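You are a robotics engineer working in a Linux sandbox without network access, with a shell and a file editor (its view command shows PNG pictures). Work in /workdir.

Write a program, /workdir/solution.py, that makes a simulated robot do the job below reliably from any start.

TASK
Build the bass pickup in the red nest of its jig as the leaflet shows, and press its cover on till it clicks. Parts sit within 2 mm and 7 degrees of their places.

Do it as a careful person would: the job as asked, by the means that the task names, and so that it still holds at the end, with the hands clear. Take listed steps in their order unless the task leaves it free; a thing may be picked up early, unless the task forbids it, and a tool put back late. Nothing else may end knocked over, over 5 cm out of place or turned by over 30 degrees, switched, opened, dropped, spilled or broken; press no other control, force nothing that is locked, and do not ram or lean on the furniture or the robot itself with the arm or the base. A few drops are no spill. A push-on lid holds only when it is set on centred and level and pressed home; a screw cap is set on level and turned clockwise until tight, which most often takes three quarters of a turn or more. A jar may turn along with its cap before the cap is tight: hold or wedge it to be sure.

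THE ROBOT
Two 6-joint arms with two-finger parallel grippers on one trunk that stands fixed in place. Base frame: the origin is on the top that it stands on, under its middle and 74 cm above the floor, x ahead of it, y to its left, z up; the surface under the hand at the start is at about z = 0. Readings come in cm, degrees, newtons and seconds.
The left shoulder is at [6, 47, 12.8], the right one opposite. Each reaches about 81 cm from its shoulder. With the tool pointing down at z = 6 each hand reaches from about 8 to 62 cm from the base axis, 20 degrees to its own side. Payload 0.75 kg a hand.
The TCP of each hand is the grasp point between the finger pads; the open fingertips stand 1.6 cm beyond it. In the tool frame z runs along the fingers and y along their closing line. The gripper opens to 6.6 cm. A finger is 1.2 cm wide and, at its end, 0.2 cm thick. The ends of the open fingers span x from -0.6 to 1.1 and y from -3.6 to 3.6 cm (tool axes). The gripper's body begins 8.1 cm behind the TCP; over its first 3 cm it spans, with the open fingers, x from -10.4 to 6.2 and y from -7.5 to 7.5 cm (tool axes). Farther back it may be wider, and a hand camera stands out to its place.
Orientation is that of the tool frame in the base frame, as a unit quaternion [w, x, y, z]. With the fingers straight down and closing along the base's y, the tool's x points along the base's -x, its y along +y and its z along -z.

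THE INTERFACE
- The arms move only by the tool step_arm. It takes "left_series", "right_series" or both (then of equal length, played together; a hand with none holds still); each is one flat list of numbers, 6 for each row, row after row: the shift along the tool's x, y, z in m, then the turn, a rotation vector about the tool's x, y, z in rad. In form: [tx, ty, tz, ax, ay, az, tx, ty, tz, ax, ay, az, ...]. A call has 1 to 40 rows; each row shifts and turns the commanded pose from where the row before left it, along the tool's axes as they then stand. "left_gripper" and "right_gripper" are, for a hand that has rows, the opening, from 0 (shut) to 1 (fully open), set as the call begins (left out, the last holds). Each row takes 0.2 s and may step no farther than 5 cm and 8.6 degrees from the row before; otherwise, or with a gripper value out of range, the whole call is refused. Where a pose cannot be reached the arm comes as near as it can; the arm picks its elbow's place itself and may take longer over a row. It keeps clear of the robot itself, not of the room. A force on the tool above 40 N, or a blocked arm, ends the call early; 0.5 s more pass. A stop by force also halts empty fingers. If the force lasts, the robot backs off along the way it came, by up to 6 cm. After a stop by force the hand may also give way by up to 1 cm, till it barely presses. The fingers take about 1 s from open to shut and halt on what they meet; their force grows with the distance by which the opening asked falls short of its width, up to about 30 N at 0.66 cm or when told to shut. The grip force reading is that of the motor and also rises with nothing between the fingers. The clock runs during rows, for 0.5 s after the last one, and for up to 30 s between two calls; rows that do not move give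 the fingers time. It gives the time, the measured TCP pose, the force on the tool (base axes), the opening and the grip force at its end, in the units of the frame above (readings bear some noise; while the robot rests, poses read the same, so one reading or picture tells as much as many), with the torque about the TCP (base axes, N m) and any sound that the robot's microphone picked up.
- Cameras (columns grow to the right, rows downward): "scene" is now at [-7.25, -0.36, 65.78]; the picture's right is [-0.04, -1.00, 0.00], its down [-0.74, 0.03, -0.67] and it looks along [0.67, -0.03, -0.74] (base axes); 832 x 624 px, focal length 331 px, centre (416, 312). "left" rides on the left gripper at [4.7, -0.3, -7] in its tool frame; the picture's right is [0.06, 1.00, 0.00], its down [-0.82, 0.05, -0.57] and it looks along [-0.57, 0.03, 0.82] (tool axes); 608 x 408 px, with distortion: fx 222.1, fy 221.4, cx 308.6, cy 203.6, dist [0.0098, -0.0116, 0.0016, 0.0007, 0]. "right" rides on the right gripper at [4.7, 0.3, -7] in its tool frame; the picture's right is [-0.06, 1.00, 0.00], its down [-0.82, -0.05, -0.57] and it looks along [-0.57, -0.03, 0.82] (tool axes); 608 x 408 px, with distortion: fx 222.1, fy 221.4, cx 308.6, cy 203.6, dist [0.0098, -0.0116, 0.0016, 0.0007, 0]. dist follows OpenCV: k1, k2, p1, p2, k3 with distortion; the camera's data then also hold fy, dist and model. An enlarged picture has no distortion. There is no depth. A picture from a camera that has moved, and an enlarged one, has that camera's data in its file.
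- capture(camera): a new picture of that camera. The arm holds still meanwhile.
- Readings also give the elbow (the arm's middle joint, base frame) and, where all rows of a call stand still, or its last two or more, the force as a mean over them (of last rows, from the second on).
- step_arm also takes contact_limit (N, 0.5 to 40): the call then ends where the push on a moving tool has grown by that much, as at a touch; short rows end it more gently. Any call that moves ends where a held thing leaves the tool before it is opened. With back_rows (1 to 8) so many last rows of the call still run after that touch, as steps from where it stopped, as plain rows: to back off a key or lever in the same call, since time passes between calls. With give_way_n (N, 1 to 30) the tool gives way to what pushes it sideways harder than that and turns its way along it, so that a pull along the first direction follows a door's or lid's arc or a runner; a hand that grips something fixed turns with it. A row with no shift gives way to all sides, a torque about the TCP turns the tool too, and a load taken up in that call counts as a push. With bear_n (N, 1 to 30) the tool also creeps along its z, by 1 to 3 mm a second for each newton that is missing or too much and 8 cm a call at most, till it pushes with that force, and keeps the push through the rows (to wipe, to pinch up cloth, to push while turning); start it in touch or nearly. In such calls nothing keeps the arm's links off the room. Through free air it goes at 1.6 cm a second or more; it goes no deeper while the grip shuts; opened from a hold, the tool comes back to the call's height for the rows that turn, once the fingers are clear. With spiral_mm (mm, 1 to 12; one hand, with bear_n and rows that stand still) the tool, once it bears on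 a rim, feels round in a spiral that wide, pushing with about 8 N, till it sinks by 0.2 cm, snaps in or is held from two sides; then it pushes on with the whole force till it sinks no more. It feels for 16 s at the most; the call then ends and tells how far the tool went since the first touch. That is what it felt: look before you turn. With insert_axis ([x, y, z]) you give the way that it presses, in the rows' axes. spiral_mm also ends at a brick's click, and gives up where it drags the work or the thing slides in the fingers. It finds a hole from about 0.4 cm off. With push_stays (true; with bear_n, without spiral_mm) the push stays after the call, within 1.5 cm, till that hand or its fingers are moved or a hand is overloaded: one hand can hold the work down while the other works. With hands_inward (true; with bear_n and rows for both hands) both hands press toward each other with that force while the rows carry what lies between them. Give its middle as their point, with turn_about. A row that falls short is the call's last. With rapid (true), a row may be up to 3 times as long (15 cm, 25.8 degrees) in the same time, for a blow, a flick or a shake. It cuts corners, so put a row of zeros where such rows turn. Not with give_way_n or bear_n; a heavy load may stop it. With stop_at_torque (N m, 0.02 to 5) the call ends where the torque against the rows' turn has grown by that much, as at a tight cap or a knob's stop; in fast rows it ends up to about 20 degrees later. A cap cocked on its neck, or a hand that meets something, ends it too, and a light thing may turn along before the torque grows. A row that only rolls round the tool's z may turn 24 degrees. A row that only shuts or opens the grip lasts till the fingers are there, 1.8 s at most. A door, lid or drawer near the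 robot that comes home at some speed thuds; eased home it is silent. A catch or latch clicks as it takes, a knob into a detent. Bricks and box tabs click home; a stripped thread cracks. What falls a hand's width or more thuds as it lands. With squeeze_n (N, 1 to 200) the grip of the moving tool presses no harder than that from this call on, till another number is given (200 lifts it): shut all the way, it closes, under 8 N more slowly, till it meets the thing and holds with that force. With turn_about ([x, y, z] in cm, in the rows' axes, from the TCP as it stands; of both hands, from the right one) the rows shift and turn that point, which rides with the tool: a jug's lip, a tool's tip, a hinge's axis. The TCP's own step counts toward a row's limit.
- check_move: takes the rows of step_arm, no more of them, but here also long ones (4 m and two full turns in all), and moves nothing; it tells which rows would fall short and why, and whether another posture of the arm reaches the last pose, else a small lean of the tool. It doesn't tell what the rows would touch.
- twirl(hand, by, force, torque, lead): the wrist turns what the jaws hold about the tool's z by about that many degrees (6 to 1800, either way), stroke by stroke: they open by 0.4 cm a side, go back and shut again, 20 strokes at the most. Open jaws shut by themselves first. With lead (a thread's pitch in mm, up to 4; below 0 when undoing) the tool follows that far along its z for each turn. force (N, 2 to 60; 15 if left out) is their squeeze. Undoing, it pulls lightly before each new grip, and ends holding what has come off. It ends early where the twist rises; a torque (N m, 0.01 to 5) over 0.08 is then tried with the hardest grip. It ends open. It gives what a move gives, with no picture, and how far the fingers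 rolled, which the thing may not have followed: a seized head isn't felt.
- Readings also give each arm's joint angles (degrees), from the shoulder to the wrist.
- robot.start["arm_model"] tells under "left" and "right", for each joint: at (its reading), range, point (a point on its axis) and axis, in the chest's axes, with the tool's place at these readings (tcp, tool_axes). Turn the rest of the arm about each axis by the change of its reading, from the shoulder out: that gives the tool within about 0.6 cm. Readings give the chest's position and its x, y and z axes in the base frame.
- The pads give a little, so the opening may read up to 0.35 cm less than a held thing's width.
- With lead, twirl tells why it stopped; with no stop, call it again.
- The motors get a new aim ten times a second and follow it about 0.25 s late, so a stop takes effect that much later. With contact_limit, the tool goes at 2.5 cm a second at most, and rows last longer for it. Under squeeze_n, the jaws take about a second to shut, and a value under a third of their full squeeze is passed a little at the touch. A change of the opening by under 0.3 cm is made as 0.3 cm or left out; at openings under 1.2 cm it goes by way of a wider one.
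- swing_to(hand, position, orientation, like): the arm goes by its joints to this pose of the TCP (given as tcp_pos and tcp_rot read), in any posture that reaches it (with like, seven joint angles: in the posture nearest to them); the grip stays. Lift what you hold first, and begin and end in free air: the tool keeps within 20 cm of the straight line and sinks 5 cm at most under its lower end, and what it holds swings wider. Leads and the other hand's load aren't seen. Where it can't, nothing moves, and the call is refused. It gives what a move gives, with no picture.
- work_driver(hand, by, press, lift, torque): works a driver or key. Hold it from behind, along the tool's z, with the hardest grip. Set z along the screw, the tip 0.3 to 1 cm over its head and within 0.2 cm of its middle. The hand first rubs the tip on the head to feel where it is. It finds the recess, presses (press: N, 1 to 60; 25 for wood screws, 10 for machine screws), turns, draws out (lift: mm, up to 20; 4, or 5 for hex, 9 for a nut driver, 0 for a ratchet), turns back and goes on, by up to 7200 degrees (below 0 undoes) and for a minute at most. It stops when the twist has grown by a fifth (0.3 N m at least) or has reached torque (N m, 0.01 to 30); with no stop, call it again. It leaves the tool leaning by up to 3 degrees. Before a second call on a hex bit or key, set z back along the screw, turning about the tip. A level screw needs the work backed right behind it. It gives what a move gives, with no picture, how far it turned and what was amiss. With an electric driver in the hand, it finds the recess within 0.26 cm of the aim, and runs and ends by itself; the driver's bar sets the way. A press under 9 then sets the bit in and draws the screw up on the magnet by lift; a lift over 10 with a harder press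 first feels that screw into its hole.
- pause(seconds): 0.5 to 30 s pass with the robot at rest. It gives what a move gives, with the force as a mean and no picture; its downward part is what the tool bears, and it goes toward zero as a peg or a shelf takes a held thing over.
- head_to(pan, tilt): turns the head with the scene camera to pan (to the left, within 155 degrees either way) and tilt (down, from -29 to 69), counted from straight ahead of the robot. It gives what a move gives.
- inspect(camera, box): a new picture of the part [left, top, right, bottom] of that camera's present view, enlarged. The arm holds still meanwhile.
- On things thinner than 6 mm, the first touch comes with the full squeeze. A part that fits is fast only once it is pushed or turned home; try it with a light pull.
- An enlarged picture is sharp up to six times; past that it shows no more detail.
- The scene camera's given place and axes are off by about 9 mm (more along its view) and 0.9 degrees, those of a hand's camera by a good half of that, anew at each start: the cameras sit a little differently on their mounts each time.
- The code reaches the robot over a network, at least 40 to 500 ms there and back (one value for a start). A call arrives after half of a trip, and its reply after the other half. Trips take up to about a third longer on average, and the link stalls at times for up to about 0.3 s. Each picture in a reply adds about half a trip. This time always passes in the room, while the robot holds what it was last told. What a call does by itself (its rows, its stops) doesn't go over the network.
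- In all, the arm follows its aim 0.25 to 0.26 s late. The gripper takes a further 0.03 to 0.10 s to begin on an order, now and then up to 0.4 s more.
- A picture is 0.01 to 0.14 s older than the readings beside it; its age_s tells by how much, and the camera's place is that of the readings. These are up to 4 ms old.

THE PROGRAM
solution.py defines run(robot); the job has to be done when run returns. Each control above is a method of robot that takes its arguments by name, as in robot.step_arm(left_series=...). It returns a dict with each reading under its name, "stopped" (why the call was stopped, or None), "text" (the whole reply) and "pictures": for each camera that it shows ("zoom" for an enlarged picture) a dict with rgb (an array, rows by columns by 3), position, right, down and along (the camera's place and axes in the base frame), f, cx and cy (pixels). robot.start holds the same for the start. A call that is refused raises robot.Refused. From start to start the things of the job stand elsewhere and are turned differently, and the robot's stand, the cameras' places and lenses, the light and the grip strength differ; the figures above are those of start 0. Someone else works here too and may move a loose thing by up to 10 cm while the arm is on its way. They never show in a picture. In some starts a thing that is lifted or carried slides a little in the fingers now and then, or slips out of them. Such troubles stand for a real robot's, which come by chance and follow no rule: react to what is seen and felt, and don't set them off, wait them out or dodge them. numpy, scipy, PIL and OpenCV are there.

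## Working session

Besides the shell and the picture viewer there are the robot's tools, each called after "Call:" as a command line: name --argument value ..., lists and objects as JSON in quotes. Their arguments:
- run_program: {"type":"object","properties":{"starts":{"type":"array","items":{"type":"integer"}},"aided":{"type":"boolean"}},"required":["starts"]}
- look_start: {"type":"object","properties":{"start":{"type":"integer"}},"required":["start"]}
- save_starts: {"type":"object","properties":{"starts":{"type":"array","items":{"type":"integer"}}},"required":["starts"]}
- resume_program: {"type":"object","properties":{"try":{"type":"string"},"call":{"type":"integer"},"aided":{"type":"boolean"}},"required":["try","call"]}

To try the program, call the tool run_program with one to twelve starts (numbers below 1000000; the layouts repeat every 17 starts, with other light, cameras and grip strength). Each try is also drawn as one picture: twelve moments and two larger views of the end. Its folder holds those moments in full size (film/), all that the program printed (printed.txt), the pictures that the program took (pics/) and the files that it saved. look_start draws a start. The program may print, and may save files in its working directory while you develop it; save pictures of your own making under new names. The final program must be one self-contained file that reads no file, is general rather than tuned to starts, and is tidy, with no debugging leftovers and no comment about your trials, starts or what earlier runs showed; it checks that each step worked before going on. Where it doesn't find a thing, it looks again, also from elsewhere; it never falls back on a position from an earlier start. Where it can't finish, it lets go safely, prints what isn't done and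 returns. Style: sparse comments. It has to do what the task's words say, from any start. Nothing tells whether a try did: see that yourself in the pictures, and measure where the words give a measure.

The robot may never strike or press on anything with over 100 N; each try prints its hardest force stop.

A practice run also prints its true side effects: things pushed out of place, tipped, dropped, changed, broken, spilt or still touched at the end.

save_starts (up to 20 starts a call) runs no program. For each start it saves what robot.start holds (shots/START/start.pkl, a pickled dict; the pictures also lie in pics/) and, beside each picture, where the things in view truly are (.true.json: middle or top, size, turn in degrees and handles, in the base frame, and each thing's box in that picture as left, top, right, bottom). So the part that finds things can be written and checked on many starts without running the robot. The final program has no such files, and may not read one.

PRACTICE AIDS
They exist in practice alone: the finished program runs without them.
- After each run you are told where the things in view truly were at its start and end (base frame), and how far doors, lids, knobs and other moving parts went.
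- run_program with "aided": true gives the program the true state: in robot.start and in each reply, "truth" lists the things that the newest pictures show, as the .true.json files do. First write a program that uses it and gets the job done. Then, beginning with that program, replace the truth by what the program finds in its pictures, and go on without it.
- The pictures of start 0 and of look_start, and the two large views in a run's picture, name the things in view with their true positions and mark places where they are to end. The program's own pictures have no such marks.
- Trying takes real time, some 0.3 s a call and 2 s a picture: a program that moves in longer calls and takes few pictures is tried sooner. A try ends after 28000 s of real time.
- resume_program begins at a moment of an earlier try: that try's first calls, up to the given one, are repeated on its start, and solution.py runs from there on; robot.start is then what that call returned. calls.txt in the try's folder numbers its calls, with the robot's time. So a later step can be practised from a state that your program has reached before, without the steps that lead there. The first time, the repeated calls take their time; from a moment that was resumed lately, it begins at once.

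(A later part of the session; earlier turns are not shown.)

```bash
cd /workdir && ls && wc -l src/*.py && cat src/k_job.py
```

```text
ba.py
build.py
c_models_old.py
c_models_param.py
cal.pkl
d1.py
d10.py
d11.py
d12.py
d13.py
d14.py
d15.py
d16.py
d2.py
d3.py
d4.py
d5.py
d6.py
d7.py
d8.py
d9.py
fing.pkl
geo.py
jigfit.pkl
kin.py
ld.py
par.pkl
pics
pl.py
rp.py
runs
shots
solution.py
src
src_ctx4
src_old
st.py
start0
sv.py
t1.py
t10.py
t2.py
t3.py
t4.py
t5.py
t6.py
t7.py
t8.py
t9.py
tl.py
tl.txt
v
vf.py
   107 src/a_geom.py
   122 src/b_shape.py
   127 src/c_models.py
   216 src/d_vision.py
    21 src/dev.py
    24 src/dev2.py
    10 src/e1.py
    42 src/e2.py
    35 src/e3.py
    42 src/e4.py
    14 src/e5.py
    12 src/e6.py
    57 src/e_kin.py
    26 src/exp_base.py
   248 src/f_arm.py
    83 src/g_rig.py
   223 src/h_survey.py
   146 src/i_plan.py
   270 src/j_bench.py
   270 src/k_job.py
  2095 total

# ---------------------------------------------------------------- the job

EASY, DETOUR = 4.0, 2.5
MOST_ROUNDS, MOST_SETBACKS = 70, 4
SLIDE, BUMP = np.array([[0.4, 0.03, 0.3, 0.6, 6.0, 0.6], [0.02, 0, 0.07, 0.1, 1.0, 0.1]]) * [1, 1, 1, DEG, DEG, DEG]


class Job(Bench):
    """Picks the parts up and puts them in their seats."""

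    def __init__(self, robot):
        super().__init__(robot)
        self.carried = None

    def loose(self):
        return [thing for thing in self.things if thing.shape not in (RACK, REST)]

    def free_ends(self, shape, room):
        """Poses on free spots of the table from which the jig is easy to reach, with their costs."""
        rim = np.vstack([circle(r).samples(0.8)[0] for r in (0.3, shape.size[0] / 4, shape.size[0] / 2 + 0.5)])
        shoulder, spots = self.nearest_arm(self.jig.T).chain.shoulder, []
        for x, y in itertools.product(np.arange(15, 44, 1.5), np.arange(-27, 31, 1.5)):
            P = np.c_[rim + [x, y], np.full(len(rim), 0.1)]
            if (free := room.distance(P)) > 0.4 and not self.survey.crowded(P).any():
                spots.append((3 * np.exp(-free / 1.2) + max(0, norm(shoulder[:2] - [x, y]) - 51) / 2, x, y))
        chosen = []
        for cost, x, y in sorted(spots):
            if all(np.hypot(x - a, y - b) > 5 for _, a, b in chosen):
                chosen.append((cost, x, y))
        return [(cost, flat(x, y, 0, yaw)) for cost, x, y in chosen[:12] for yaw in np.arange(12) * np.pi / 6]

    def seat_move(self, parts, seat):
        ends = [(0, T) for T in likenesses(seat.shape, self.jig.T @ seat.place())]
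        return best_move(self.arms, {part: self.room(part) for part in parts}, ends, seat)

    def relay(self, parts, bound=30.0):
        """The cheapest move of one of some parts to a free spot."""
        best = None
        for part in parts:
            room = self.room(part)
            move = best_move(self.arms, {part: room}, self.free_ends(part.shape, room), None, best.cost if best else bound)
            best = move or best
        return best

    def next_move(self):
        """The move that fills the next seat, or one that clears the way for it."""
        seat = self.vacant()[0]
        parts = [part for part in self.loose() if part.shape is seat.shape]
        if not parts:
            raise Trouble(f"no {seat.shape.name} is to be seen")
        on_jig = [part for part in self.loose() if JIG.solids[0][0].distance(carry(inv(self.jig.T), part.T[:3, 3])[:2]) < 0]
        in_way = [part for part in on_jig if part not in parts]
        if in_way:
            move = self.relay(in_way) or self.relay([part for part in self.loose() if touching(part, in_way)])
        else:
            parts = on_jig or parts
            move = self.seat_move(parts, seat)
            if move is None or move.cost > EASY:
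                near = [part for part in self.loose() if touching(part, parts) and not part.relayed]
                move = self.relay(near, move.cost - DETOUR if move else 30) or move
        if move is None:
            raise Trouble(f"there is no way to get the {seat.shape.name} to its place")
        return move

    def take(self, move):
        """Picks a part up. Tells False if a closer look calls for a new plan."""
        arm, part, G = move.arm, move.part, move.turn @ move.G
        self.travel(arm, at_height(part.T @ G, part.T[2, 3] + 5.5), opening=move.opening)
        if (T := self.find(arm, part)) is None:
            return False
        near = [(part.shape, T)] + neighbours(self.placed(part), T @ G, 1.5)
        top = max(corners(shape, U)[:, 2].max() for shape, U in near)
        rise = top + 0.5 - carry(T @ G, finger_points(move.opening))[:, 2].min()
        arm.go(lifted(T @ G, rise))
        if (T := self.sight(arm, part)) is None:
            raise Trouble(f"the {part.shape.name} is not where it was")
        self.failures.append(T @ G)
        arm.trim(lifted(T @ G, rise), limits(0.09, 0.3, 1.0, 1.0), tries=5)
        arm.sink(T @ G, stride=0.7)
        arm.trim(T @ G, limits(0.11, 0.07, 1.6, 1.2), tries=5)
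        trace(" at grasp", gap(arm.hand(), T @ G) * [10, 10, 10, 57, 57, 57])  #DEV
        if abs(gap(arm.hand(), T @ G)[2]) > 0.17:
            raise Trouble(f"the fingers do not get down beside the {part.shape.name}")
        self.carried = move
        self.things.remove(part)
        arm.grip(0)
        trace(" gripped", arm.width, arm.reply[arm.side + "_grasp_force"], gap(arm.hand(), T @ G) * [10, 10, 10, 57, 57, 57])  #DEV
        if not move.width - 0.35 < arm.width < move.width + (0.6 if part.shape is BASE else 0.25):
            self.let_go(move)
            raise Trouble(f"the {part.shape.name} is not in the fingers")
        # Closing centres and squares the part; along the fingers it stays as it lay.
        move.held = move.taken = nudge(move.held, gap(inv(arm.hand()) @ T @ move.turn, move.held) * [1, 0, 1, 0, 1, 0])
        arm.go(lifted(arm.hand(), 1.0))
        self.failures.pop()
        return True

    def in_hand(self, move, view):
        """Measures how the part sits in the fingers, where it may have slid. Tells whether it shows."""
        H = move.arm.hand()
        doubts = [both(H) @ np.diag(play ** 2) @ both(H).T for play in (move.play, np.hypot(move.play, SLIDE))]
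        firm, slid = (locate(view, [(move.shape, HERE)], H @ move.taken, doubt) for doubt in doubts)
        has_slid = slid.score > firm.score + 0.12 and slid.count > 0.8 * firm.count
        fit, hold = (slid if has_slid else firm), np.linalg.inv(doubts[int(has_slid)])
        # One picture tells little of how far away the part is.
        depth = np.r_[middle_of(move.shape, fit.T) - view.camera[:3, 3], 0, 0, 0] * 0.025
        pitch = np.r_[0, 0, 0, H[:3, 1]] * 1.5 * DEG
        info, pull = fit.softened(np.outer(depth, depth) + np.outer(pitch, pitch))
        T = nudge(fit.T, np.linalg.solve(info + hold, pull + hold @ gap(H @ move.taken, fit.T)))
        trace("  in hand", firm.score, firm.count, gap(inv(H) @ T, move.taken) * [10, 10, 10, 57, 57, 57], "|", slid.score, slid.count, (gap(inv(H) @ slid.T, move.taken) * [10, 10, 10, 57, 57, 57])[[0, 2, 4]], "SLID" * int(has_slid), true_near(middle_of(move.shape, T)))  #DEV
        note("fit", shape=move.shape.name, T=fit.T, prior=H @ move.taken, doubt=doubts[0], camera=view.camera, others=[], score=fit.score)  #DEV
        if fit.score < 0.4 or not move.arm.holds():
            return False
        move.held = inv(H) @ T
        if has_slid:
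            move.taken, move.play = move.held, np.hypot(move.play, 2 * BUMP)
        return True

    def let_go(self, move):
        move.arm.grip(loose_by(max(move.width, move.arm.width)))
        self.carried = None
        move.arm.go(lifted(move.arm.hand(), 0.6), lifted(move.arm.hand(), 3.5), pace=1.0)

    def set_down(self, move):
        arm, shape = move.arm, move.shape
        self.travel(arm, lifted(move.end, 2.5) @ inv(move.held), corners(shape, move.held))
        self.in_hand(move, arm.look(corners(shape, arm.hand() @ move.held)))
        arm.go(lifted(move.end, 0.7) @ inv(move.held))
        left = arm.sink(lifted(move.end, -0.4), move.held)
        trace(" set down", left - 0.4)  #DEV
        if left > 0.85 and len(self.failures) < 20:
            self.failures += [arm.hand()] * 4
            raise Trouble("something lies on the free spot")
        T = arm.hand() @ move.held
        self.let_go(move)
        self.things.append(Thing(shape, flat(*T[:2, 3], 0, yaw_of(T)), spread(0.2, 0.04, 0.7, 2), relayed=True))

    def unload(self):
        """Sets down on the table what a hand still holds."""
        move, self.carried = self.carried, None
        if move is not None and move.arm.holds():
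            self.carried, room = move, self.room()
            _, end, _ = cheapest(move.arm, self.free_ends(move.shape, room), move.G, 40,
                                 lambda H: room.cost(H, loose_by(move.width)), np.inf)
            move.end = move.part.T @ move.turn if end is None else end
            self.set_down(move)

    def line_up(self, move):
        """Looks at a held part over its seat, and gives the pose to which it has to go."""
        arm, seat = move.arm, move.seat
        view = arm.look(np.vstack([corners(BASE, self.jig.T @ flat(0, 0, NEST_FLOOR)), corners(seat.shape, arm.hand() @ move.held)]))
        if not self.in_hand(move, view):
            raise Trouble(f"the {seat.shape.name} does not sit in the fingers")
        return self.follow(arm, view, seat, (seat.shape, arm.hand() @ move.held)) @ seat.place()

    def insert(self, move):
        """Lowers a part lightly into its seat, and tries again where it meets the rim."""
        arm, seat, shape = move.arm, move.seat, move.shape
        turn = yaw_of(inv(self.jig.T @ seat.place()) @ move.end)
        turn = flat(0, 0, 0, turn if shape is POLE else np.pi * round(turn / np.pi))
        tolerance = limits(0.06, 0.15, 1.2, 10) if shape is POLE else limits(0.045, 0.15, 0.6, 0.3)
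        self.travel(arm, lifted(self.jig.T @ seat.place() @ turn, seat.entry + 1.2) @ inv(move.held), corners(shape, move.held))
        T = self.line_up(move) @ turn
        self.failures.append(move.end @ move.G)
        for _ in range(9):
            arm.go(lifted(T, seat.entry + 0.28) @ inv(move.held))
            T = self.line_up(move) @ turn
            cost, drop = self.room().cost(lifted(T, 0.08) @ inv(move.held), loose_by(move.width), seat.drops)
            if cost + arm.strain(T @ inv(move.held), 0) == np.inf:
                raise Trouble(f"the {shape.name} has slid too far in the fingers")
            drop = drop and min(drop + 0.08, seat.drops[-1])
            arm.trim(lifted(T, seat.entry + 0.2), tolerance, move.held, 5)
            left = arm.sink(lifted(T, drop), move.held)
            trace(" sunk", shape.name, left, drop, gap(arm.hand() @ move.held, T) * [10, 10, 10, 57, 57, 57])  #DEV
            if left + drop < seat.entry - 0.14 and left < (0.65 if shape is COVER else 0.2):
                self.failures.pop()
                return self.let_go(move)
            move.play = np.hypot(move.play, BUMP)
        raise Trouble(f"the {shape.name} does not go in")

    def press(self, seat, force, along=0.0):
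        """Presses on a part with the shut fingers. Tells whether it clicked."""
        top = self.jig.T @ seat.place() @ pose((along, 0, seat.shape.size[2]))
        arm = self.nearest_arm(top)
        H = square_to(arm, top, 0)
        self.travel(arm, lifted(H, 3), opening=0)
        arm.go(lifted(H, 1.2))
        arm.trim(lifted(H, 1.2), limits(0.1, 0.3, 2, 3))
        left = arm.sink(lifted(H, -0.2))
        trace(" touch at", left - 0.2)  #DEV
        clicked = arm.push(force)
        trace(" after push", gap(arm.hand(), H) * [10, 10, 10, 57, 57, 57])  #DEV
        arm.go(lifted(arm.hand(), 0.8), lifted(H, 3))
        return clicked

    def check(self, arm, seat):
        """Looks from the side at a part that was let go of, and notes it as seated if it is. Gives its pose."""
        view = self.side_view(arm)
        J = self.follow(arm, view, seat, (seat.shape, self.jig.T @ seat.place()))
        snug, free = (self.measure(view, J, seat, doubt) for doubt in (spread(0.04, 0.01, 0.1, 0.5), spread(0.15, 0.25, 3, 2)))
        rise = (corners(seat.shape, inv(J) @ free.T) - corners(seat.shape, seat.place()))[:, 2].max()
        seated = snug.score > 0.45 and (rise < 0.15 or snug.score > free.score - 0.03)
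        trace("CHECK", seat.shape.name, seated, snug.score, free.score, rise, true_near(middle_of(seat.shape, J @ seat.place())))  #DEV
        if seated:
            self.record(seat, inv(J) @ snug.T)
            note("review", J=J, camera=view.camera, found=[s.found for step in self.steps for s in step])  #DEV
        elif free.score < 0.5:
            raise Trouble(f"the {seat.shape.name} is not in its place")
        return free.T

    def finish(self, arm, seat):
        """Sees to it that a part is home; one that is not counts as loose again."""
        if seat.shape is COVER:
            if not any(self.press(seat, force, along) for force, along in ((18, 0), (30, 0), (30, 3), (30, -3), (36, 0))):
                raise Trouble("the cover does not click")
            arm = self.nearest_arm(self.jig.T)
        T = self.check(arm, seat)
        if seat.found is None and seat.shape in (COIL, POLE, COVER):
            self.press(seat, 8)
            T = self.check(self.nearest_arm(self.jig.T), seat)
        if seat.found is None:
            self.things.append(Thing(seat.shape, T, spread(0.1, 0.1, 2, 1)))

    def build(self):
        """Works move by move; after a setback it sets down what it holds and looks at the table afresh."""
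        setbacks, stale = 0, True
        for _ in range(MOST_ROUNDS):
            if not self.vacant() or setbacks >= MOST_SETBACKS:
                break
            try:
                if stale:
                    self.unload()
                    self.take_stock()
                move = self.next_move()
                trace("MOVE" if move.seat else "RELAY", move.shape.name, move.arm.side, move.cost, move.part.T[:3, 3].round(1), move.end[:2, 3].round(1), "G", (gap(move.G, HERE) * [1, 1, 1, 57, 57, 57])[[0, 2, 4, 5]].round(1), move.opening)  #DEV
                if not self.take(move):
                    setbacks += 1
                elif move.seat is None:
                    self.set_down(move)
                else:
                    self.insert(move)
                    self.finish(move.arm, move.seat)
                    setbacks = 0
                stale = False
            except (Trouble, self.robot.Refused) as trouble:
                trace("TROUBLE", trouble, level=0)  #DEV
                setbacks, stale, self.last_trouble = setbacks + 1, True, trouble

    def withdraw(self):
        for action in (self.unload, *(functools.partial(self.park, arm) for arm in self.arms)):
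            try:
                action()
            except (Trouble, self.robot.Refused) as trouble:
                print("While withdrawing:", trouble)


def touching(part, others):
    """Whether a part is one of some others, or within a finger's room of one."""
    P = carry(part.T, part.shape.P[::4])
    return any(other.shape.distance(carry(inv(other.T), P)).min() < 1.5 for other in others)


def run(robot):
    job = Job(robot)
    job.build()
    job.withdraw()
    if job.vacant():
        print("Not done:", ", ".join(seat.shape.name for seat in job.vacant()))
    else:
        print("The pickup is built, and its cover has clicked home.")
```

```bash
cd /workdir && cat src/j_bench.py src/f_arm.py
```

```text
# ---------------------------------------------------------------- keeping track of the table

CARRY_HEIGHT = 6.3
COIL_FLOOR = GROOVE_FLOOR + BAR_HEIGHT


class Seat:
    """Where a part belongs on its carrier, from how high above that the way is tight, and how far it may slide in
    by itself. Once the part is there, found is its pose on the jig."""

    def __init__(self, shape, carrier, U, entry, slide=0.0):
        self.shape, self.carrier, self.ideal, self.entry = shape, carrier, U, entry
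        self.drops = np.arange(0, slide + 0.01, 0.05)
        self.found = None

    def place(self):
        return self.ideal if self.carrier is None else self.carrier.found @ self.ideal

    def rests_on(self, other):
        return self is other or self.carrier is not None and self.carrier.rests_on(other)


def leaflet():
    """The seats, step by step."""
    base = Seat(BASE, None, flat(0, 0, NEST_FLOOR), NEST_TOP - NEST_FLOOR)
    bars = [Seat(shape, base, flat(0, y, GROOVE_FLOOR), BASE_TOP - GROOVE_FLOOR)
            for shape, y in ((MAGNET, 0), (SPACER, SIDE_GROOVE), (SPACER, -SIDE_GROOVE))]
    coils = [Seat(COIL, base, flat(0, ROW * y, COIL_FLOOR), PIN_TOP - COIL_FLOOR, 0.5) for y in SIDES]
    depth = COIL_FLOOR + COIL_HEIGHT - BASE_TOP
    poles = [Seat(POLE, coil, flat(x, 0, BASE_TOP - COIL_FLOOR), depth, 1.2) for coil in coils for x in HOLES]
    return [[base], bars[:1], bars[1:], coils, poles, [Seat(COVER, base, flat(0, 0, FLANGE), 2.25)]]


def corners(shape, T):
    return carry(T, shape.size * np.array(list(itertools.product((-0.5, 0.5), (-0.5, 0.5), (0, 1)))))


def at_height(H, z):
    return lifted(H, max(0, z - H[2, 3]))


def facing(arm, T):
    """The turn of a hand over T that leaves its wrist untwisted."""
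    x, y, _ = arm.chain.shoulder - T[:3, 3]
    return np.arctan2(y, x)


def square_to(arm, T, turn):
    """An upright hand at T, turned by this or the opposite angle against it."""
    return flat(*T[:3, 3], facing(arm, T) + wrap(yaw_of(T) + turn - facing(arm, T), np.pi))


class Bench:
    """What the robot knows of the table, and its ways of looking at it."""

    def __init__(self, robot):
        self.robot, self.head = robot, Head()
        self.arms = [Arm(robot, side) for side in ("left", "right")]
        self.steps = leaflet()
        self.jig = self.rig = self.survey = self.given = None
        self.things, self.failures, self.calibrated = [], [], []

    def seated(self):
        return [seat for step in self.steps for seat in step if seat.found is not None]

    def vacant(self):
        return [seat for step in self.steps for seat in step if seat.found is None]

    def placed(self, but=None):
        built = [(seat.shape, self.jig.T @ seat.found) for seat in self.seated()]
        return [(JIG, self.jig.T)] + built + [(thing.shape, thing.T) for thing in self.things if thing is not but]

    def room(self, but=None):
        return Room(self.placed(but), self.survey, self.arms, self.failures)

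    def nearest_arm(self, T):
        return min(self.arms, key=lambda arm: norm(arm.chain.shoulder - T[:3, 3]))

    def park(self, arm):
        side = np.sign(arm.chain.shoulder[1])
        H = flat(28 if side > 0 else 22, 50 * side, 22, np.pi)
        if norm(arm.hand()[:3, 3] - H[:3, 3]) > 6:
            hub = flat(27, 30 * side, 20, np.pi)
            arm.go(at_height(arm.hand(), 12), *([hub] if side * arm.hand()[1, 3] < 25 else []), H, pace=4.5)

    def travel(self, arm, goal, load=np.zeros((0, 3)), opening=None):
        """Takes a hand over the things to a pose above them, as low as the way is clear."""
        for other in self.arms:
            if other is not arm:
                self.park(other)
        room, start, options = self.room(), arm.hand(), []
        for height, via_hub in itertools.product((CARRY_HEIGHT, 9.5, 13), (False, True)):
            goals = [at_height(start, height), at_height(goal, height), goal]
            if via_hub:
                goals[1:1] = [pose((27, 0.35 * arm.chain.shoulder[1], height), H[:3, :3]) for H in (start, goal)]
            cost = 0.1 * height + 0.5 * via_hub
            if cost < min([c for c, _ in options], default=np.inf):
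                path = arm.route(goals[:-1])[len(arm.route(goals[:1])) - 1:]
                options.append((cost + max(room.passage(arm.hand(q), arm.width, load) for q in path), goals))
        cost, goals = min(options, key=lambda option: option[0])
        trace(" travel", cost, len(goals), goals[0][2, 3], level=2)  #DEV
        arm.go(*goals, pace=2.5 if len(load) else 4.0, opening=opening)

    def measure_fingers(self, arm):
        """Finds where the camera sits on the hand, from the fingers at two openings."""
        T, doubt = HERE, arm.doubt[6:12, 6:12]
        for opening in (WIDEST / 2, WIDEST):
            arm.grip(opening)
            picture = self.robot.inspect(camera=arm.side, box=[194, 130, 424, 284])["pictures"]["zoom"]
            fit = locate(View(picture, arm.mount), [(finger_shape(arm.width), HERE)], T, doubt, tries=6)
            trace("fingers", arm.side, fit.score, gap(fit.T, HERE) * [1, 1, 1, 57, 57, 57])  #DEV
            T, doubt = fit.T, np.linalg.inv(np.linalg.inv(doubt) + fit.info)
        arm.mount, arm.doubt[6:12, 6:12] = inv(T) @ arm.mount, doubt + spread(0.02, 0.02, 0.1, 0.1)

    def calibrate(self, arm):
        """Looks at the jig from several postures, which tells the errors of the arm's readings."""
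        out, seen = (self.jig.T[:3, 3] - arm.chain.shoulder)[:2], 0
        for turn, height, lean in ((0, 13, 0), (55, 10, 0), (0, 8, -20), (-55, 10, 0), (-20, 7, 12), (20, 7, 0)):
            H = flat(*self.jig.T[:2, 3], height, facing(arm, self.jig.T) + turn * DEG) @ pose(R=about_y(-lean * DEG))
            H[:2, 3] += H[:2, 0] * height * np.tan((14 - lean) * DEG) - unit(out) * max(0, norm(out) - 58)
            arm.go(at_height(arm.hand(), height), H, pace=4.5)
            seen += self.sight(arm, self.jig) is not None
        trace("errors", arm.side, arm.errors[:6] * 57)  #DEV
        self.park(arm)
        if seen < 3:
            raise Trouble(f"the {arm.side} hand's camera does not show the jig")
        self.calibrated.append(arm)

    def overview(self):
        """A sharp picture of the whole table."""
        self.robot.head_to(pan=0, tilt=60)
        lens, tiles = self.robot.start["pictures"]["scene"], []
        size = np.array(lens["rgb"].shape[1::-1])
        for middle in itertools.product((-0.52, -0.05, 0.42), (-0.2, 0.17)):
            box = [np.clip(size / 2 + lens["f"] * (middle + side * np.array([0.297, 0.223])), 0, size) for side in SIDES]
            tiles.append(self.robot.inspect(camera="scene", box=np.ravel(box).astype(int).tolist())["pictures"]["zoom"])
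        self.given = camera_pose(tiles[0])
        self.survey = Survey(mosaic(tiles), self.head.camera(self.given))

    def find_jig(self):
        fit = self.survey.jig()
        if fit is None or fit.score < 0.4:
            raise Trouble("the jig is not to be seen")
        self.jig = Thing(JIG, flat(*fit.T[:2, 3], 0, yaw_of(fit.T)), spread(5, 0.02, 0.05, 30))
        self.rig.add(self.head, self.given, self.survey, self.jig, fit)

    def find_parts(self, eye, state, survey):
        """Adds to the things those that are missing and that a wide view shows."""
        survey.camera = eye.camera(state)
        for shape, T in self.placed():
            survey.strike(shape, T)
        survey.strike_big()
        wanted = [RACK, REST] + [seat.shape for seat in self.vacant()]
        sightings = []
        for shape in (RACK, BASE, COVER, COIL, REST, MAGNET, SPACER, POLE):
            if (count := wanted.count(shape) - sum(thing.shape is shape for thing in self.things)) > 0:
                others = self.placed()
                fits = survey.poles(count, others, 0.5) if shape is POLE else survey.parts(shape, count, others, 0.5)
                for fit in fits:
                    self.things.append(resting(shape, fit.T, others, 0.35))
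                    sightings.append((self.things[-1], fit))
                trace("found", shape.name, len(fits), "of", count, *[np.r_[fit.T[:3, 3], fit.score].round(1) for fit in fits])  #DEV
        for thing, fit in sightings:
            self.rig.add(eye, state, survey, thing, fit)
        survey.camera = eye.camera(state)

    def take_stock(self):
        """Takes the hands out of the way and looks afresh at the table."""
        for arm in self.arms:
            self.park(arm)
        if self.rig is None:
            for arm in self.arms:
                self.measure_fingers(arm)
            self.rig = Rig([self.head, *self.arms])
        self.overview()
        if self.jig is None:
            self.find_jig()
        for arm in self.arms:
            if arm not in self.calibrated:
                self.calibrate(arm)
        self.things = []
        self.find_parts(self.head, self.given, self.survey)

    def fit(self, arm, thing, view, doubt, others=()):
        near = [(shape, U) for shape, U in neighbours(self.placed(thing), thing.T, thing.shape.size[0] / 2 + 2)
                if U is not thing.T]
        fit = locate(view, [(thing.shape, HERE)], thing.T, self.rig.doubt(arm, arm.q, thing) + doubt, [*near, *others])
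        trace(" sight", thing.shape.name, fit.score, fit.count, fit.surprise, gap(fit.T, thing.T) * [10, 10, 10, 57, 57, 57])  #DEV
        note("fit", shape=thing.shape.name, T=fit.T, prior=thing.T, doubt=self.rig.doubt(arm, arm.q, thing) + doubt, camera=view.camera, others=[(s.name, U) for s, U in near + list(others)], score=fit.score)  #DEV
        return fit

    def accept(self, arm, thing, view, fit):
        T = self.rig.add(arm, arm.q, view, thing, fit)
        view.camera = arm.camera(arm.q)
        return T

    def sight(self, arm, thing, view=None, others=(), least=0.5):
        """Measures a thing with a hand's camera, and gives its pose as it is from the arm's present posture."""
        if view is None:
            off = np.sqrt(np.linalg.eigvalsh(self.rig.doubt(arm, arm.q, thing)[:3, :3])[-1])
            away = norm(thing.T[:3, 3] - arm.camera(arm.q)[:3, 3])
            view = arm.look(corners(thing.shape, thing.T), 15 + 2.5 * off / away * arm.lens["f"])
        fit = self.fit(arm, thing, view, 0, others)
        return self.accept(arm, thing, view, fit) if fit.score > least else None

    def find(self, arm, part):
        """Measures a part from above. If it lies otherwise than was thought, notes it anew and gives no pose."""
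        view = arm.look(corners(part.shape, part.T), 35)
        fit, wider = (self.fit(arm, part, view, doubt) for doubt in (0, spread(0.5, 0.45, 4, 5)))
        if max(fit.score, wider.score) < 0.53:
            raise Trouble(f"the {part.shape.name} is not where it was")
        if fit.score > max(wider.score - 0.1, 0.5):
            return self.accept(arm, part, view, fit)
        self.things.remove(part)
        self.things.append(resting(part.shape, wider.T, self.placed(), 0.2))
        self.accept(arm, self.things[-1], view, wider)
        return None

    def side_view(self, arm, turn=0.0):
        """A slanting picture of the work from its long side."""
        H = square_to(arm, self.jig.T, np.pi / 2) @ flat(0, 0, CARRY_HEIGHT, turn) @ pose((6, 0, 0))
        self.travel(arm, H, opening=WIDEST)
        return arm.look(corners(JIG, self.jig.T), 0)

    def measure(self, view, J, seat, doubt, others=()):
        """Fits a part that is in or near its seat, given the jig's pose."""
        rest = [(other.shape, J @ other.found) for other in self.seated() if other is not seat]
        prior = J @ (seat.place() if seat.found is None else seat.found)
        fit = locate(view, [(seat.shape, HERE)], prior, doubt, [(JIG, J), *rest, *others])
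        trace("  measure", seat.shape.name, fit.score, fit.count, fit.surprise, gap(inv(J) @ fit.T, seat.place()) * [10, 10, 10, 57, 57, 57])  #DEV
        note("fit", shape=seat.shape.name, T=fit.T, prior=prior, doubt=doubt, camera=view.camera, others=[(s.name, U) for s, U in [(JIG, J), *rest, *others]], score=fit.score)  #DEV
        return fit

    def record(self, seat, U):
        """Notes a seated part's pose on the jig; what it carries shifts along with it."""
        U = flat(*U[:2, 3], seat.place()[2, 3], yaw_of(U))
        if seat.found is not None:
            change = U @ inv(seat.found)
            for other in self.seated():
                if other.rests_on(seat):
                    other.found = change @ other.found
        seat.found = U

    def follow(self, arm, view, seat, extra):
        """Measures the jig, and the parts that carry a seat, which have some play. Gives the jig's pose."""
        J = self.sight(arm, self.jig, view, [extra], 0.4)
        if J is None:
            raise Trouble("the jig is hidden")
        for other in self.seated():
            if seat.carrier is not None and seat.carrier.rests_on(other):
                fit = self.measure(view, J, other, spread(0.05, 0.01, 0.1, 0.5), [extra])
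                if fit.score > 0.45 and fit.count > 40:
                    self.record(other, inv(J) @ fit.T)
        return J


def resting(shape, T, others, slack):
    """A thing seen at T, which most likely lies flat on the table or on a fixture."""
    k = np.abs(T[2, :3]).argmax()
    middle = middle_of(shape, T)
    foot = middle[2] - shape.size[k] / 2
    floors = [0] + [other.solids[0][1] for other, U in neighbours(others, T, 0.3) if other in (JIG, RACK)]
    floor = min(floors, key=lambda z: abs(z - foot))
    if abs(T[2, k]) < np.cos(2.5 * DEG) or abs(floor - foot) > slack:
        return Thing(shape, T, spread(5, 0.3, 4, 30))
    R = rot(np.cross(T[:3, k] * np.sign(T[2, k]), UP)) @ T[:3, :3]
    T = pose(np.r_[middle[:2], floor + shape.size[k] / 2] - R[:, 2] * shape.size[2] / 2, R)
    return Thing(shape, T, spread(5, 0.04, 0.7, 1 if shape is POLE and k == 2 else 30))


# The hand's frame has its origin between the fingertips, x toward the camera and z up the fingers.
HAND = pose((0.35, 0, 1.6), np.diag([1.0, -1, -1]))
WIDEST, SQUEEZE = 6.6, 15
JOINT_LOW, JOINT_HIGH = np.array([[-110, -60, 22, -100, 18, -166], [110, 77, 160, 100, 120, 166]]) * DEG
SLACK = np.array([0.14, 0.55, 0.36, 0.14, 0.22, 0.18]) * DEG
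STIFFNESS = np.array([43, 265, 227, 10, 37, 10]) * 100.0
JOINT_SETS = np.array(list(itertools.product((False, True), repeat=6)))[1:]


class Trouble(Exception):
    """A step went wrong; the job can go on after a fresh look."""


def camera_pose(picture):
    U, _, V = np.linalg.svd(np.c_[picture["right"], picture["down"], picture["along"]])
    return pose(picture["position"], U @ V)


def limits(xy, z, tilt, yaw):
    return np.sqrt(np.diag(spread(xy, z, tilt, yaw)))


WANDER = limits(0.05, 0.05, 0.1, 0.1)


class Arm:
    """Moves a hand to true poses. Friction gives each joint a dead band, whose middle and width are tracked."""

    def __init__(self, robot, side):
        self.robot, self.side = robot, side
        self.chain = Chain(robot.start, side)
        self.read(robot.start)
        self.command = self.chain.forward(self.q)
        self.lens = robot.start["pictures"][side]
        self.mount = inv(self.command @ HAND) @ camera_pose(self.lens)
        # Errors of the readings: six of the joints, six of the camera on the hand, three of the shoulder's place.
        self.errors = np.zeros(15)
        self.doubt = np.diag(np.r_[np.array([1.5, 1.2, 1.2, 4, 2.5, 4]) * DEG, limits(0.6, 0.6, 0.6, 0.6), [0.1] * 3] ** 2)
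        # Per joint: lasting and passing shift of the dead band's middle, and its half width.
        self.band = np.c_[np.zeros((6, 2)), SLACK]
        self.band_doubt = np.array([np.diag([0.3 * s, 0, 0.25 * s]) ** 2 for s in SLACK])
        self.adrift = True

    def read(self, reply):
        self.reply = reply
        self.q = self.chain.reading(reply)
        self.width = reply[self.side + "_width"]

    def holds(self):
        return self.width > 0.2 and self.reply[self.side + "_grasp_force"] > 4

    def hand(self, q=None):
        T = self.chain.forward((self.q if q is None else q) + self.errors[:6]) @ HAND
        return pose(T[:3, 3] + self.errors[12:], T[:3, :3])

    def camera(self, q):
        return self.hand(q) @ nudge(HERE, self.errors[6:12]) @ self.mount

    def jacobian(self, q, point):
        T, J = self.chain.forward(q + self.errors[:6], True)
        return lever(point - T[:3, 3]) @ J

    def sensitivity(self, q, point):
        """How a pose that the camera sees at this point changes with the errors."""
        H = self.hand(q)
        return np.c_[self.jacobian(q, point), lever(point - H[:3, 3]) @ both(H), np.eye(6, 3)]

    def joints_for(self, H):
        q = self.chain.inverse(pose(H[:3, 3] - self.errors[12:], H[:3, :3]) @ inv(HAND)) - self.errors[:6]
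        q[5] = wrap(q[5])
        return q

    def strain(self, H, bend):
        """A cost for a posture near the joints' limits, or with the elbow too straight for fine work."""
        q = self.joints_for(H)
        spare = np.minimum(q - JOINT_LOW, JOINT_HIGH - q) - np.array([0, 1, 3, 5, 3, 5]) * DEG
        if spare.min() < 0:
            return np.inf
        return 0.3 * np.exp(-spare / (8 * DEG)).sum() + max(0, (bend - q[2]) / (8 * DEG)) ** 2

    def within_reach(self, H):
        """The pose, leant outward as far as is needed to reach it."""
        across = unit(np.cross(H[:3, 3] - self.chain.shoulder, UP))
        for _ in range(40):
            if self.joints_for(H)[2] > JOINT_LOW[2]:
                break
            H = nudge(H, np.r_[0, 0, 0, across * DEG])
        return H

    def aim(self, q, way):
        """The joint commands that hold q, or with way = 1 or -1 put a joint on the brink of moving that way."""
        out = self.chain.upper * np.sin(q[1]), self.chain.fore * np.sin(q[1] + q[2])
        sag = np.array([0, 0.032 * out[0] + 0.024 * out[1], 0.007 * out[1], 0, 0, 0]) * DEG
        return q - sag + self.band[:, 0] + self.band[:, 1] + way * (self.band[:, 2] + sag * [0, 0.42, 0, 0, 0, 0])

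    def jitter(self):
        """How far each joint ends from its aim, as a rule."""
        return np.linalg.norm(np.linalg.solve(self.chain.forward(self.q, True)[1], np.diag(WANDER)), axis=1)

    def send(self, rows, **options):
        self.read(self.robot.step_arm(**{self.side + "_series": np.ravel(rows).tolist()}, **options))
        if self.reply["stopped"]:
            self.adrift = True
            raise Trouble(self.reply["stopped"])

    def anchor(self):
        """Makes the robot's commanded pose the one that is kept here."""
        self.command, self.adrift = self.chain.forward(self.aim(self.q, 0)), False
        x, y, z, w = Rotation.from_matrix(self.command[:3, :3]).as_quat().tolist()
        try:
            self.read(self.robot.swing_to(hand=self.side, position=self.command[:3, 3].tolist(), orientation=[w, x, y, z],
                                          like=self.reply[self.side + "_joint angles"]))
        except self.robot.Refused:
            trace("anchor refused")  #DEV
            self.adrift = True

    def play(self, aims, **options):
        if self.adrift:
            self.anchor()
        rows = []
        for q in aims:
            more, self.command = rows_between(self.command, self.chain.forward(q))
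            rows += more
        for first in range(0, len(rows), 40):
            self.send(rows[first:first + 40], **options)

    def drive(self, path, free=True, **options):
        """Runs through joint readings. A move in free air also tells where the dead bands lie."""
        aims, way, start = [], np.zeros(6), self.q
        for before, q in zip([start, *path], path):
            turn = np.where(np.abs(q - before) > 0.01 * DEG, np.sign(q - before), way)
            if ((turn != way) & (np.abs(q - before) > 0.15 * DEG)).any():
                aims.append(self.aim(before, turn))
            aims.append(self.aim(q, way := turn))
        lead = aims[-1]
        self.play(aims + [lead] * (2 + (len(path) > 1)) + [self.aim(path[-1], 0)], **options)
        note("drive", side=self.side, start=start, goal=path[-1], way=way, lead=lead, end=self.q, band=self.band.copy(), n=len(path), free=free)  #DEV
        if np.abs(self.q - path[-1]).max() > 3.5 * DEG and len(path) > 1:
            trace("short", np.degrees(self.q - path[-1]))  #DEV
            self.adrift = True
            raise Trouble("the arm fell short")
        if free:
            self.learn(start, path[-1], way, lead)

    def learn(self, start, goal, way, lead):
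        travel, jitter = min(3 * np.abs(goal - start)[:3].max(), 1), self.jitter()
        fade = np.array([1, 0.7 - 0.5 * travel, 1])
        misses = lead - self.aim(self.q, way) + self.band[:, 1] * (1 - fade[1])
        self.band *= fade
        for j in range(6):
            P = self.band_doubt[j] * np.outer(fade, fade)
            P += np.diag([(0.03 + 0.1 * travel) * SLACK[j], np.sqrt(1 - fade[1] ** 2) * jitter[j], 0.01 * SLACK[j]]) ** 2
            if way[j]:
                h = np.array([1, 1, way[j]])
                stuck = (self.q[j] - start[j]) * way[j] < 0.2 * jitter[j]
                miss = misses[j] + way[j] * 0.6 * jitter[j] * stuck
                gain = P @ h / (h @ P @ h + (0.5 * jitter[j]) ** 2)
                self.band[j] += gain * np.clip(miss, -3 * jitter[j], 3 * jitter[j])
                P -= np.outer(gain, h @ P)
            self.band_doubt[j] = P

    def line(self, a, b, pace=2.5):
        A, B = self.chain.forward(a), self.chain.forward(b)
        count = int(max(norm(B[:3, 3] - A[:3, 3]) / pace, np.abs(b - a).max() / (2.8 * pace * DEG))) + 1
        path = []
        for t in np.arange(1, count) / count:
            T = A + t * (B - A)
            T[:3, 2] = unit(T[:3, 2])
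            path.append(np.r_[self.chain.inverse(T)[:5], a[5] + t * (b[5] - a[5])])
        return path + [b]

    def route(self, goals, pace=2.5):
        path = [self.q]
        for H in goals:
            path += self.line(path[-1], self.joints_for(self.within_reach(H)), pace)
        return path[1:]

    def fingers(self, opening):
        return {} if opening is None else {self.side + "_gripper": min(opening / WIDEST, 1.0)}

    def go(self, *goals, pace=2.5, opening=None):
        """Along straight lines through free air."""
        self.drive(self.route(goals, pace), **self.fingers(opening))

    def miss(self, T, U, tolerance):
        """How far the point U of the hand is from T, in tolerances."""
        return gap(T, self.hand() @ U) / tolerance

    def correct(self, T, U, tolerance, free=True):
        """One small move of the point U toward T, with as few joints as will do, since each adds its jitter."""
        miss = self.miss(T, U, tolerance)
        J = self.jacobian(self.q, (self.hand() @ U)[:3, 3]) / tolerance[:, None]
        options, jitter = [], 0.7 * self.jitter()
        for used in JOINT_SETS:
            step = np.zeros(6)
            step[used] = np.linalg.solve(J[:, used].T @ J[:, used] + np.eye(used.sum()) * 300, J[:, used].T @ miss)
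            options.append((norm(miss - J @ step) ** 2 + norm(J * jitter * used) ** 2, step))
        self.drive([self.q + min(options, key=lambda option: option[0])[1]], free)

    def trim(self, T, tolerance, U=HERE, tries=8):
        for k in range(tries):
            if norm(self.miss(T, U, tolerance)) < 1 + 0.08 * k:
                break
            self.correct(T, U, tolerance)
        trace("  trim", k, self.miss(T, U, tolerance) * tolerance * [10, 10, 10, 57, 57, 57], level=2)  #DEV

    def sink(self, T, U=HERE, stride=0.35):
        """Lowers the point U to T in light steps, and tells how much height is left where it is held up."""
        stalls = 0
        for _ in range(int(((self.hand() @ U)[2, 3] - T[2, 3]) / stride * 2) + 5):
            left = (self.hand() @ U)[2, 3] - T[2, 3]
            if left < 0.05 or stalls == 2:
                break
            step = min(left + 0.06 * stalls, stride)
            self.correct(lifted(T, left - step), U, limits(0.035, 0.05, 0.8, 0.4), free=False)
            gone = left + T[2, 3] - (self.hand() @ U)[2, 3]
            stalls = stalls + 1 if gone < 0.25 * step else 0
            trace("  sink", step, gone, gap(self.hand() @ U, T)[:2] * 10, level=2)  #DEV
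        return (self.hand() @ U)[2, 3] - T[2, 3]

    def grip(self, opening):
        self.send(np.zeros((7, 6)), squeeze_n=SQUEEZE, **self.fingers(opening))

    def push(self, force):
        """Presses straight down with about this many newtons and lets up again. Tells whether something clicked."""
        torque = self.jacobian(self.q, self.hand()[:3, 3])[2] * -force
        start = self.aim(self.q, np.sign(torque) * [0, 1, 1, 0, 0, 0])
        self.play([start + t * torque / STIFFNESS for t in (0, 0.2, 0.4, 0.6, 0.8, 1, 1, 1, 1)])
        trace(" pushed", force, self.hand()[:3, 3], np.array(self.reply[self.side + "_ft_force"]), {k: v for k, v in self.reply.items() if "sound" in k or "hear" in k}, "click" in self.reply["text"])  #DEV
        clicked = "click" in self.reply["text"]
        self.play([self.aim(self.q, 0)] * 2)
        return clicked

    def look(self, points, margin=25, least=170):
        """An enlarged picture of these points, with the fingers masked."""
        eye = carry(inv(self.camera(self.q)), points)
        uv = eye[:, :2] / np.maximum(eye[:, 2:], 1) * self.lens["f"] + [self.lens["cx"], self.lens["cy"]]
        size = np.array(self.lens["rgb"].shape[1::-1])
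        low, high = np.clip(uv.min(0) - margin, 0, size), np.clip(uv.max(0) + margin, 0, size)
        span = size * np.clip(((high - low) / size).max(), least / size[0], 1)
        low = np.clip((low + high - span) / 2, 0, size - span)
        box = np.r_[low, low + span].astype(int).tolist()
        view = View(self.robot.inspect(camera=self.side, box=box)["pictures"]["zoom"], self.camera(self.q))
        view.free = ~view.blot([carry(self.hand(), P) for P in finger_hulls(self.width)], 4)
        note("look", side=self.side, q=self.q, camera=view.camera, hand=self.hand(), width=self.width)  #DEV
        return view
```

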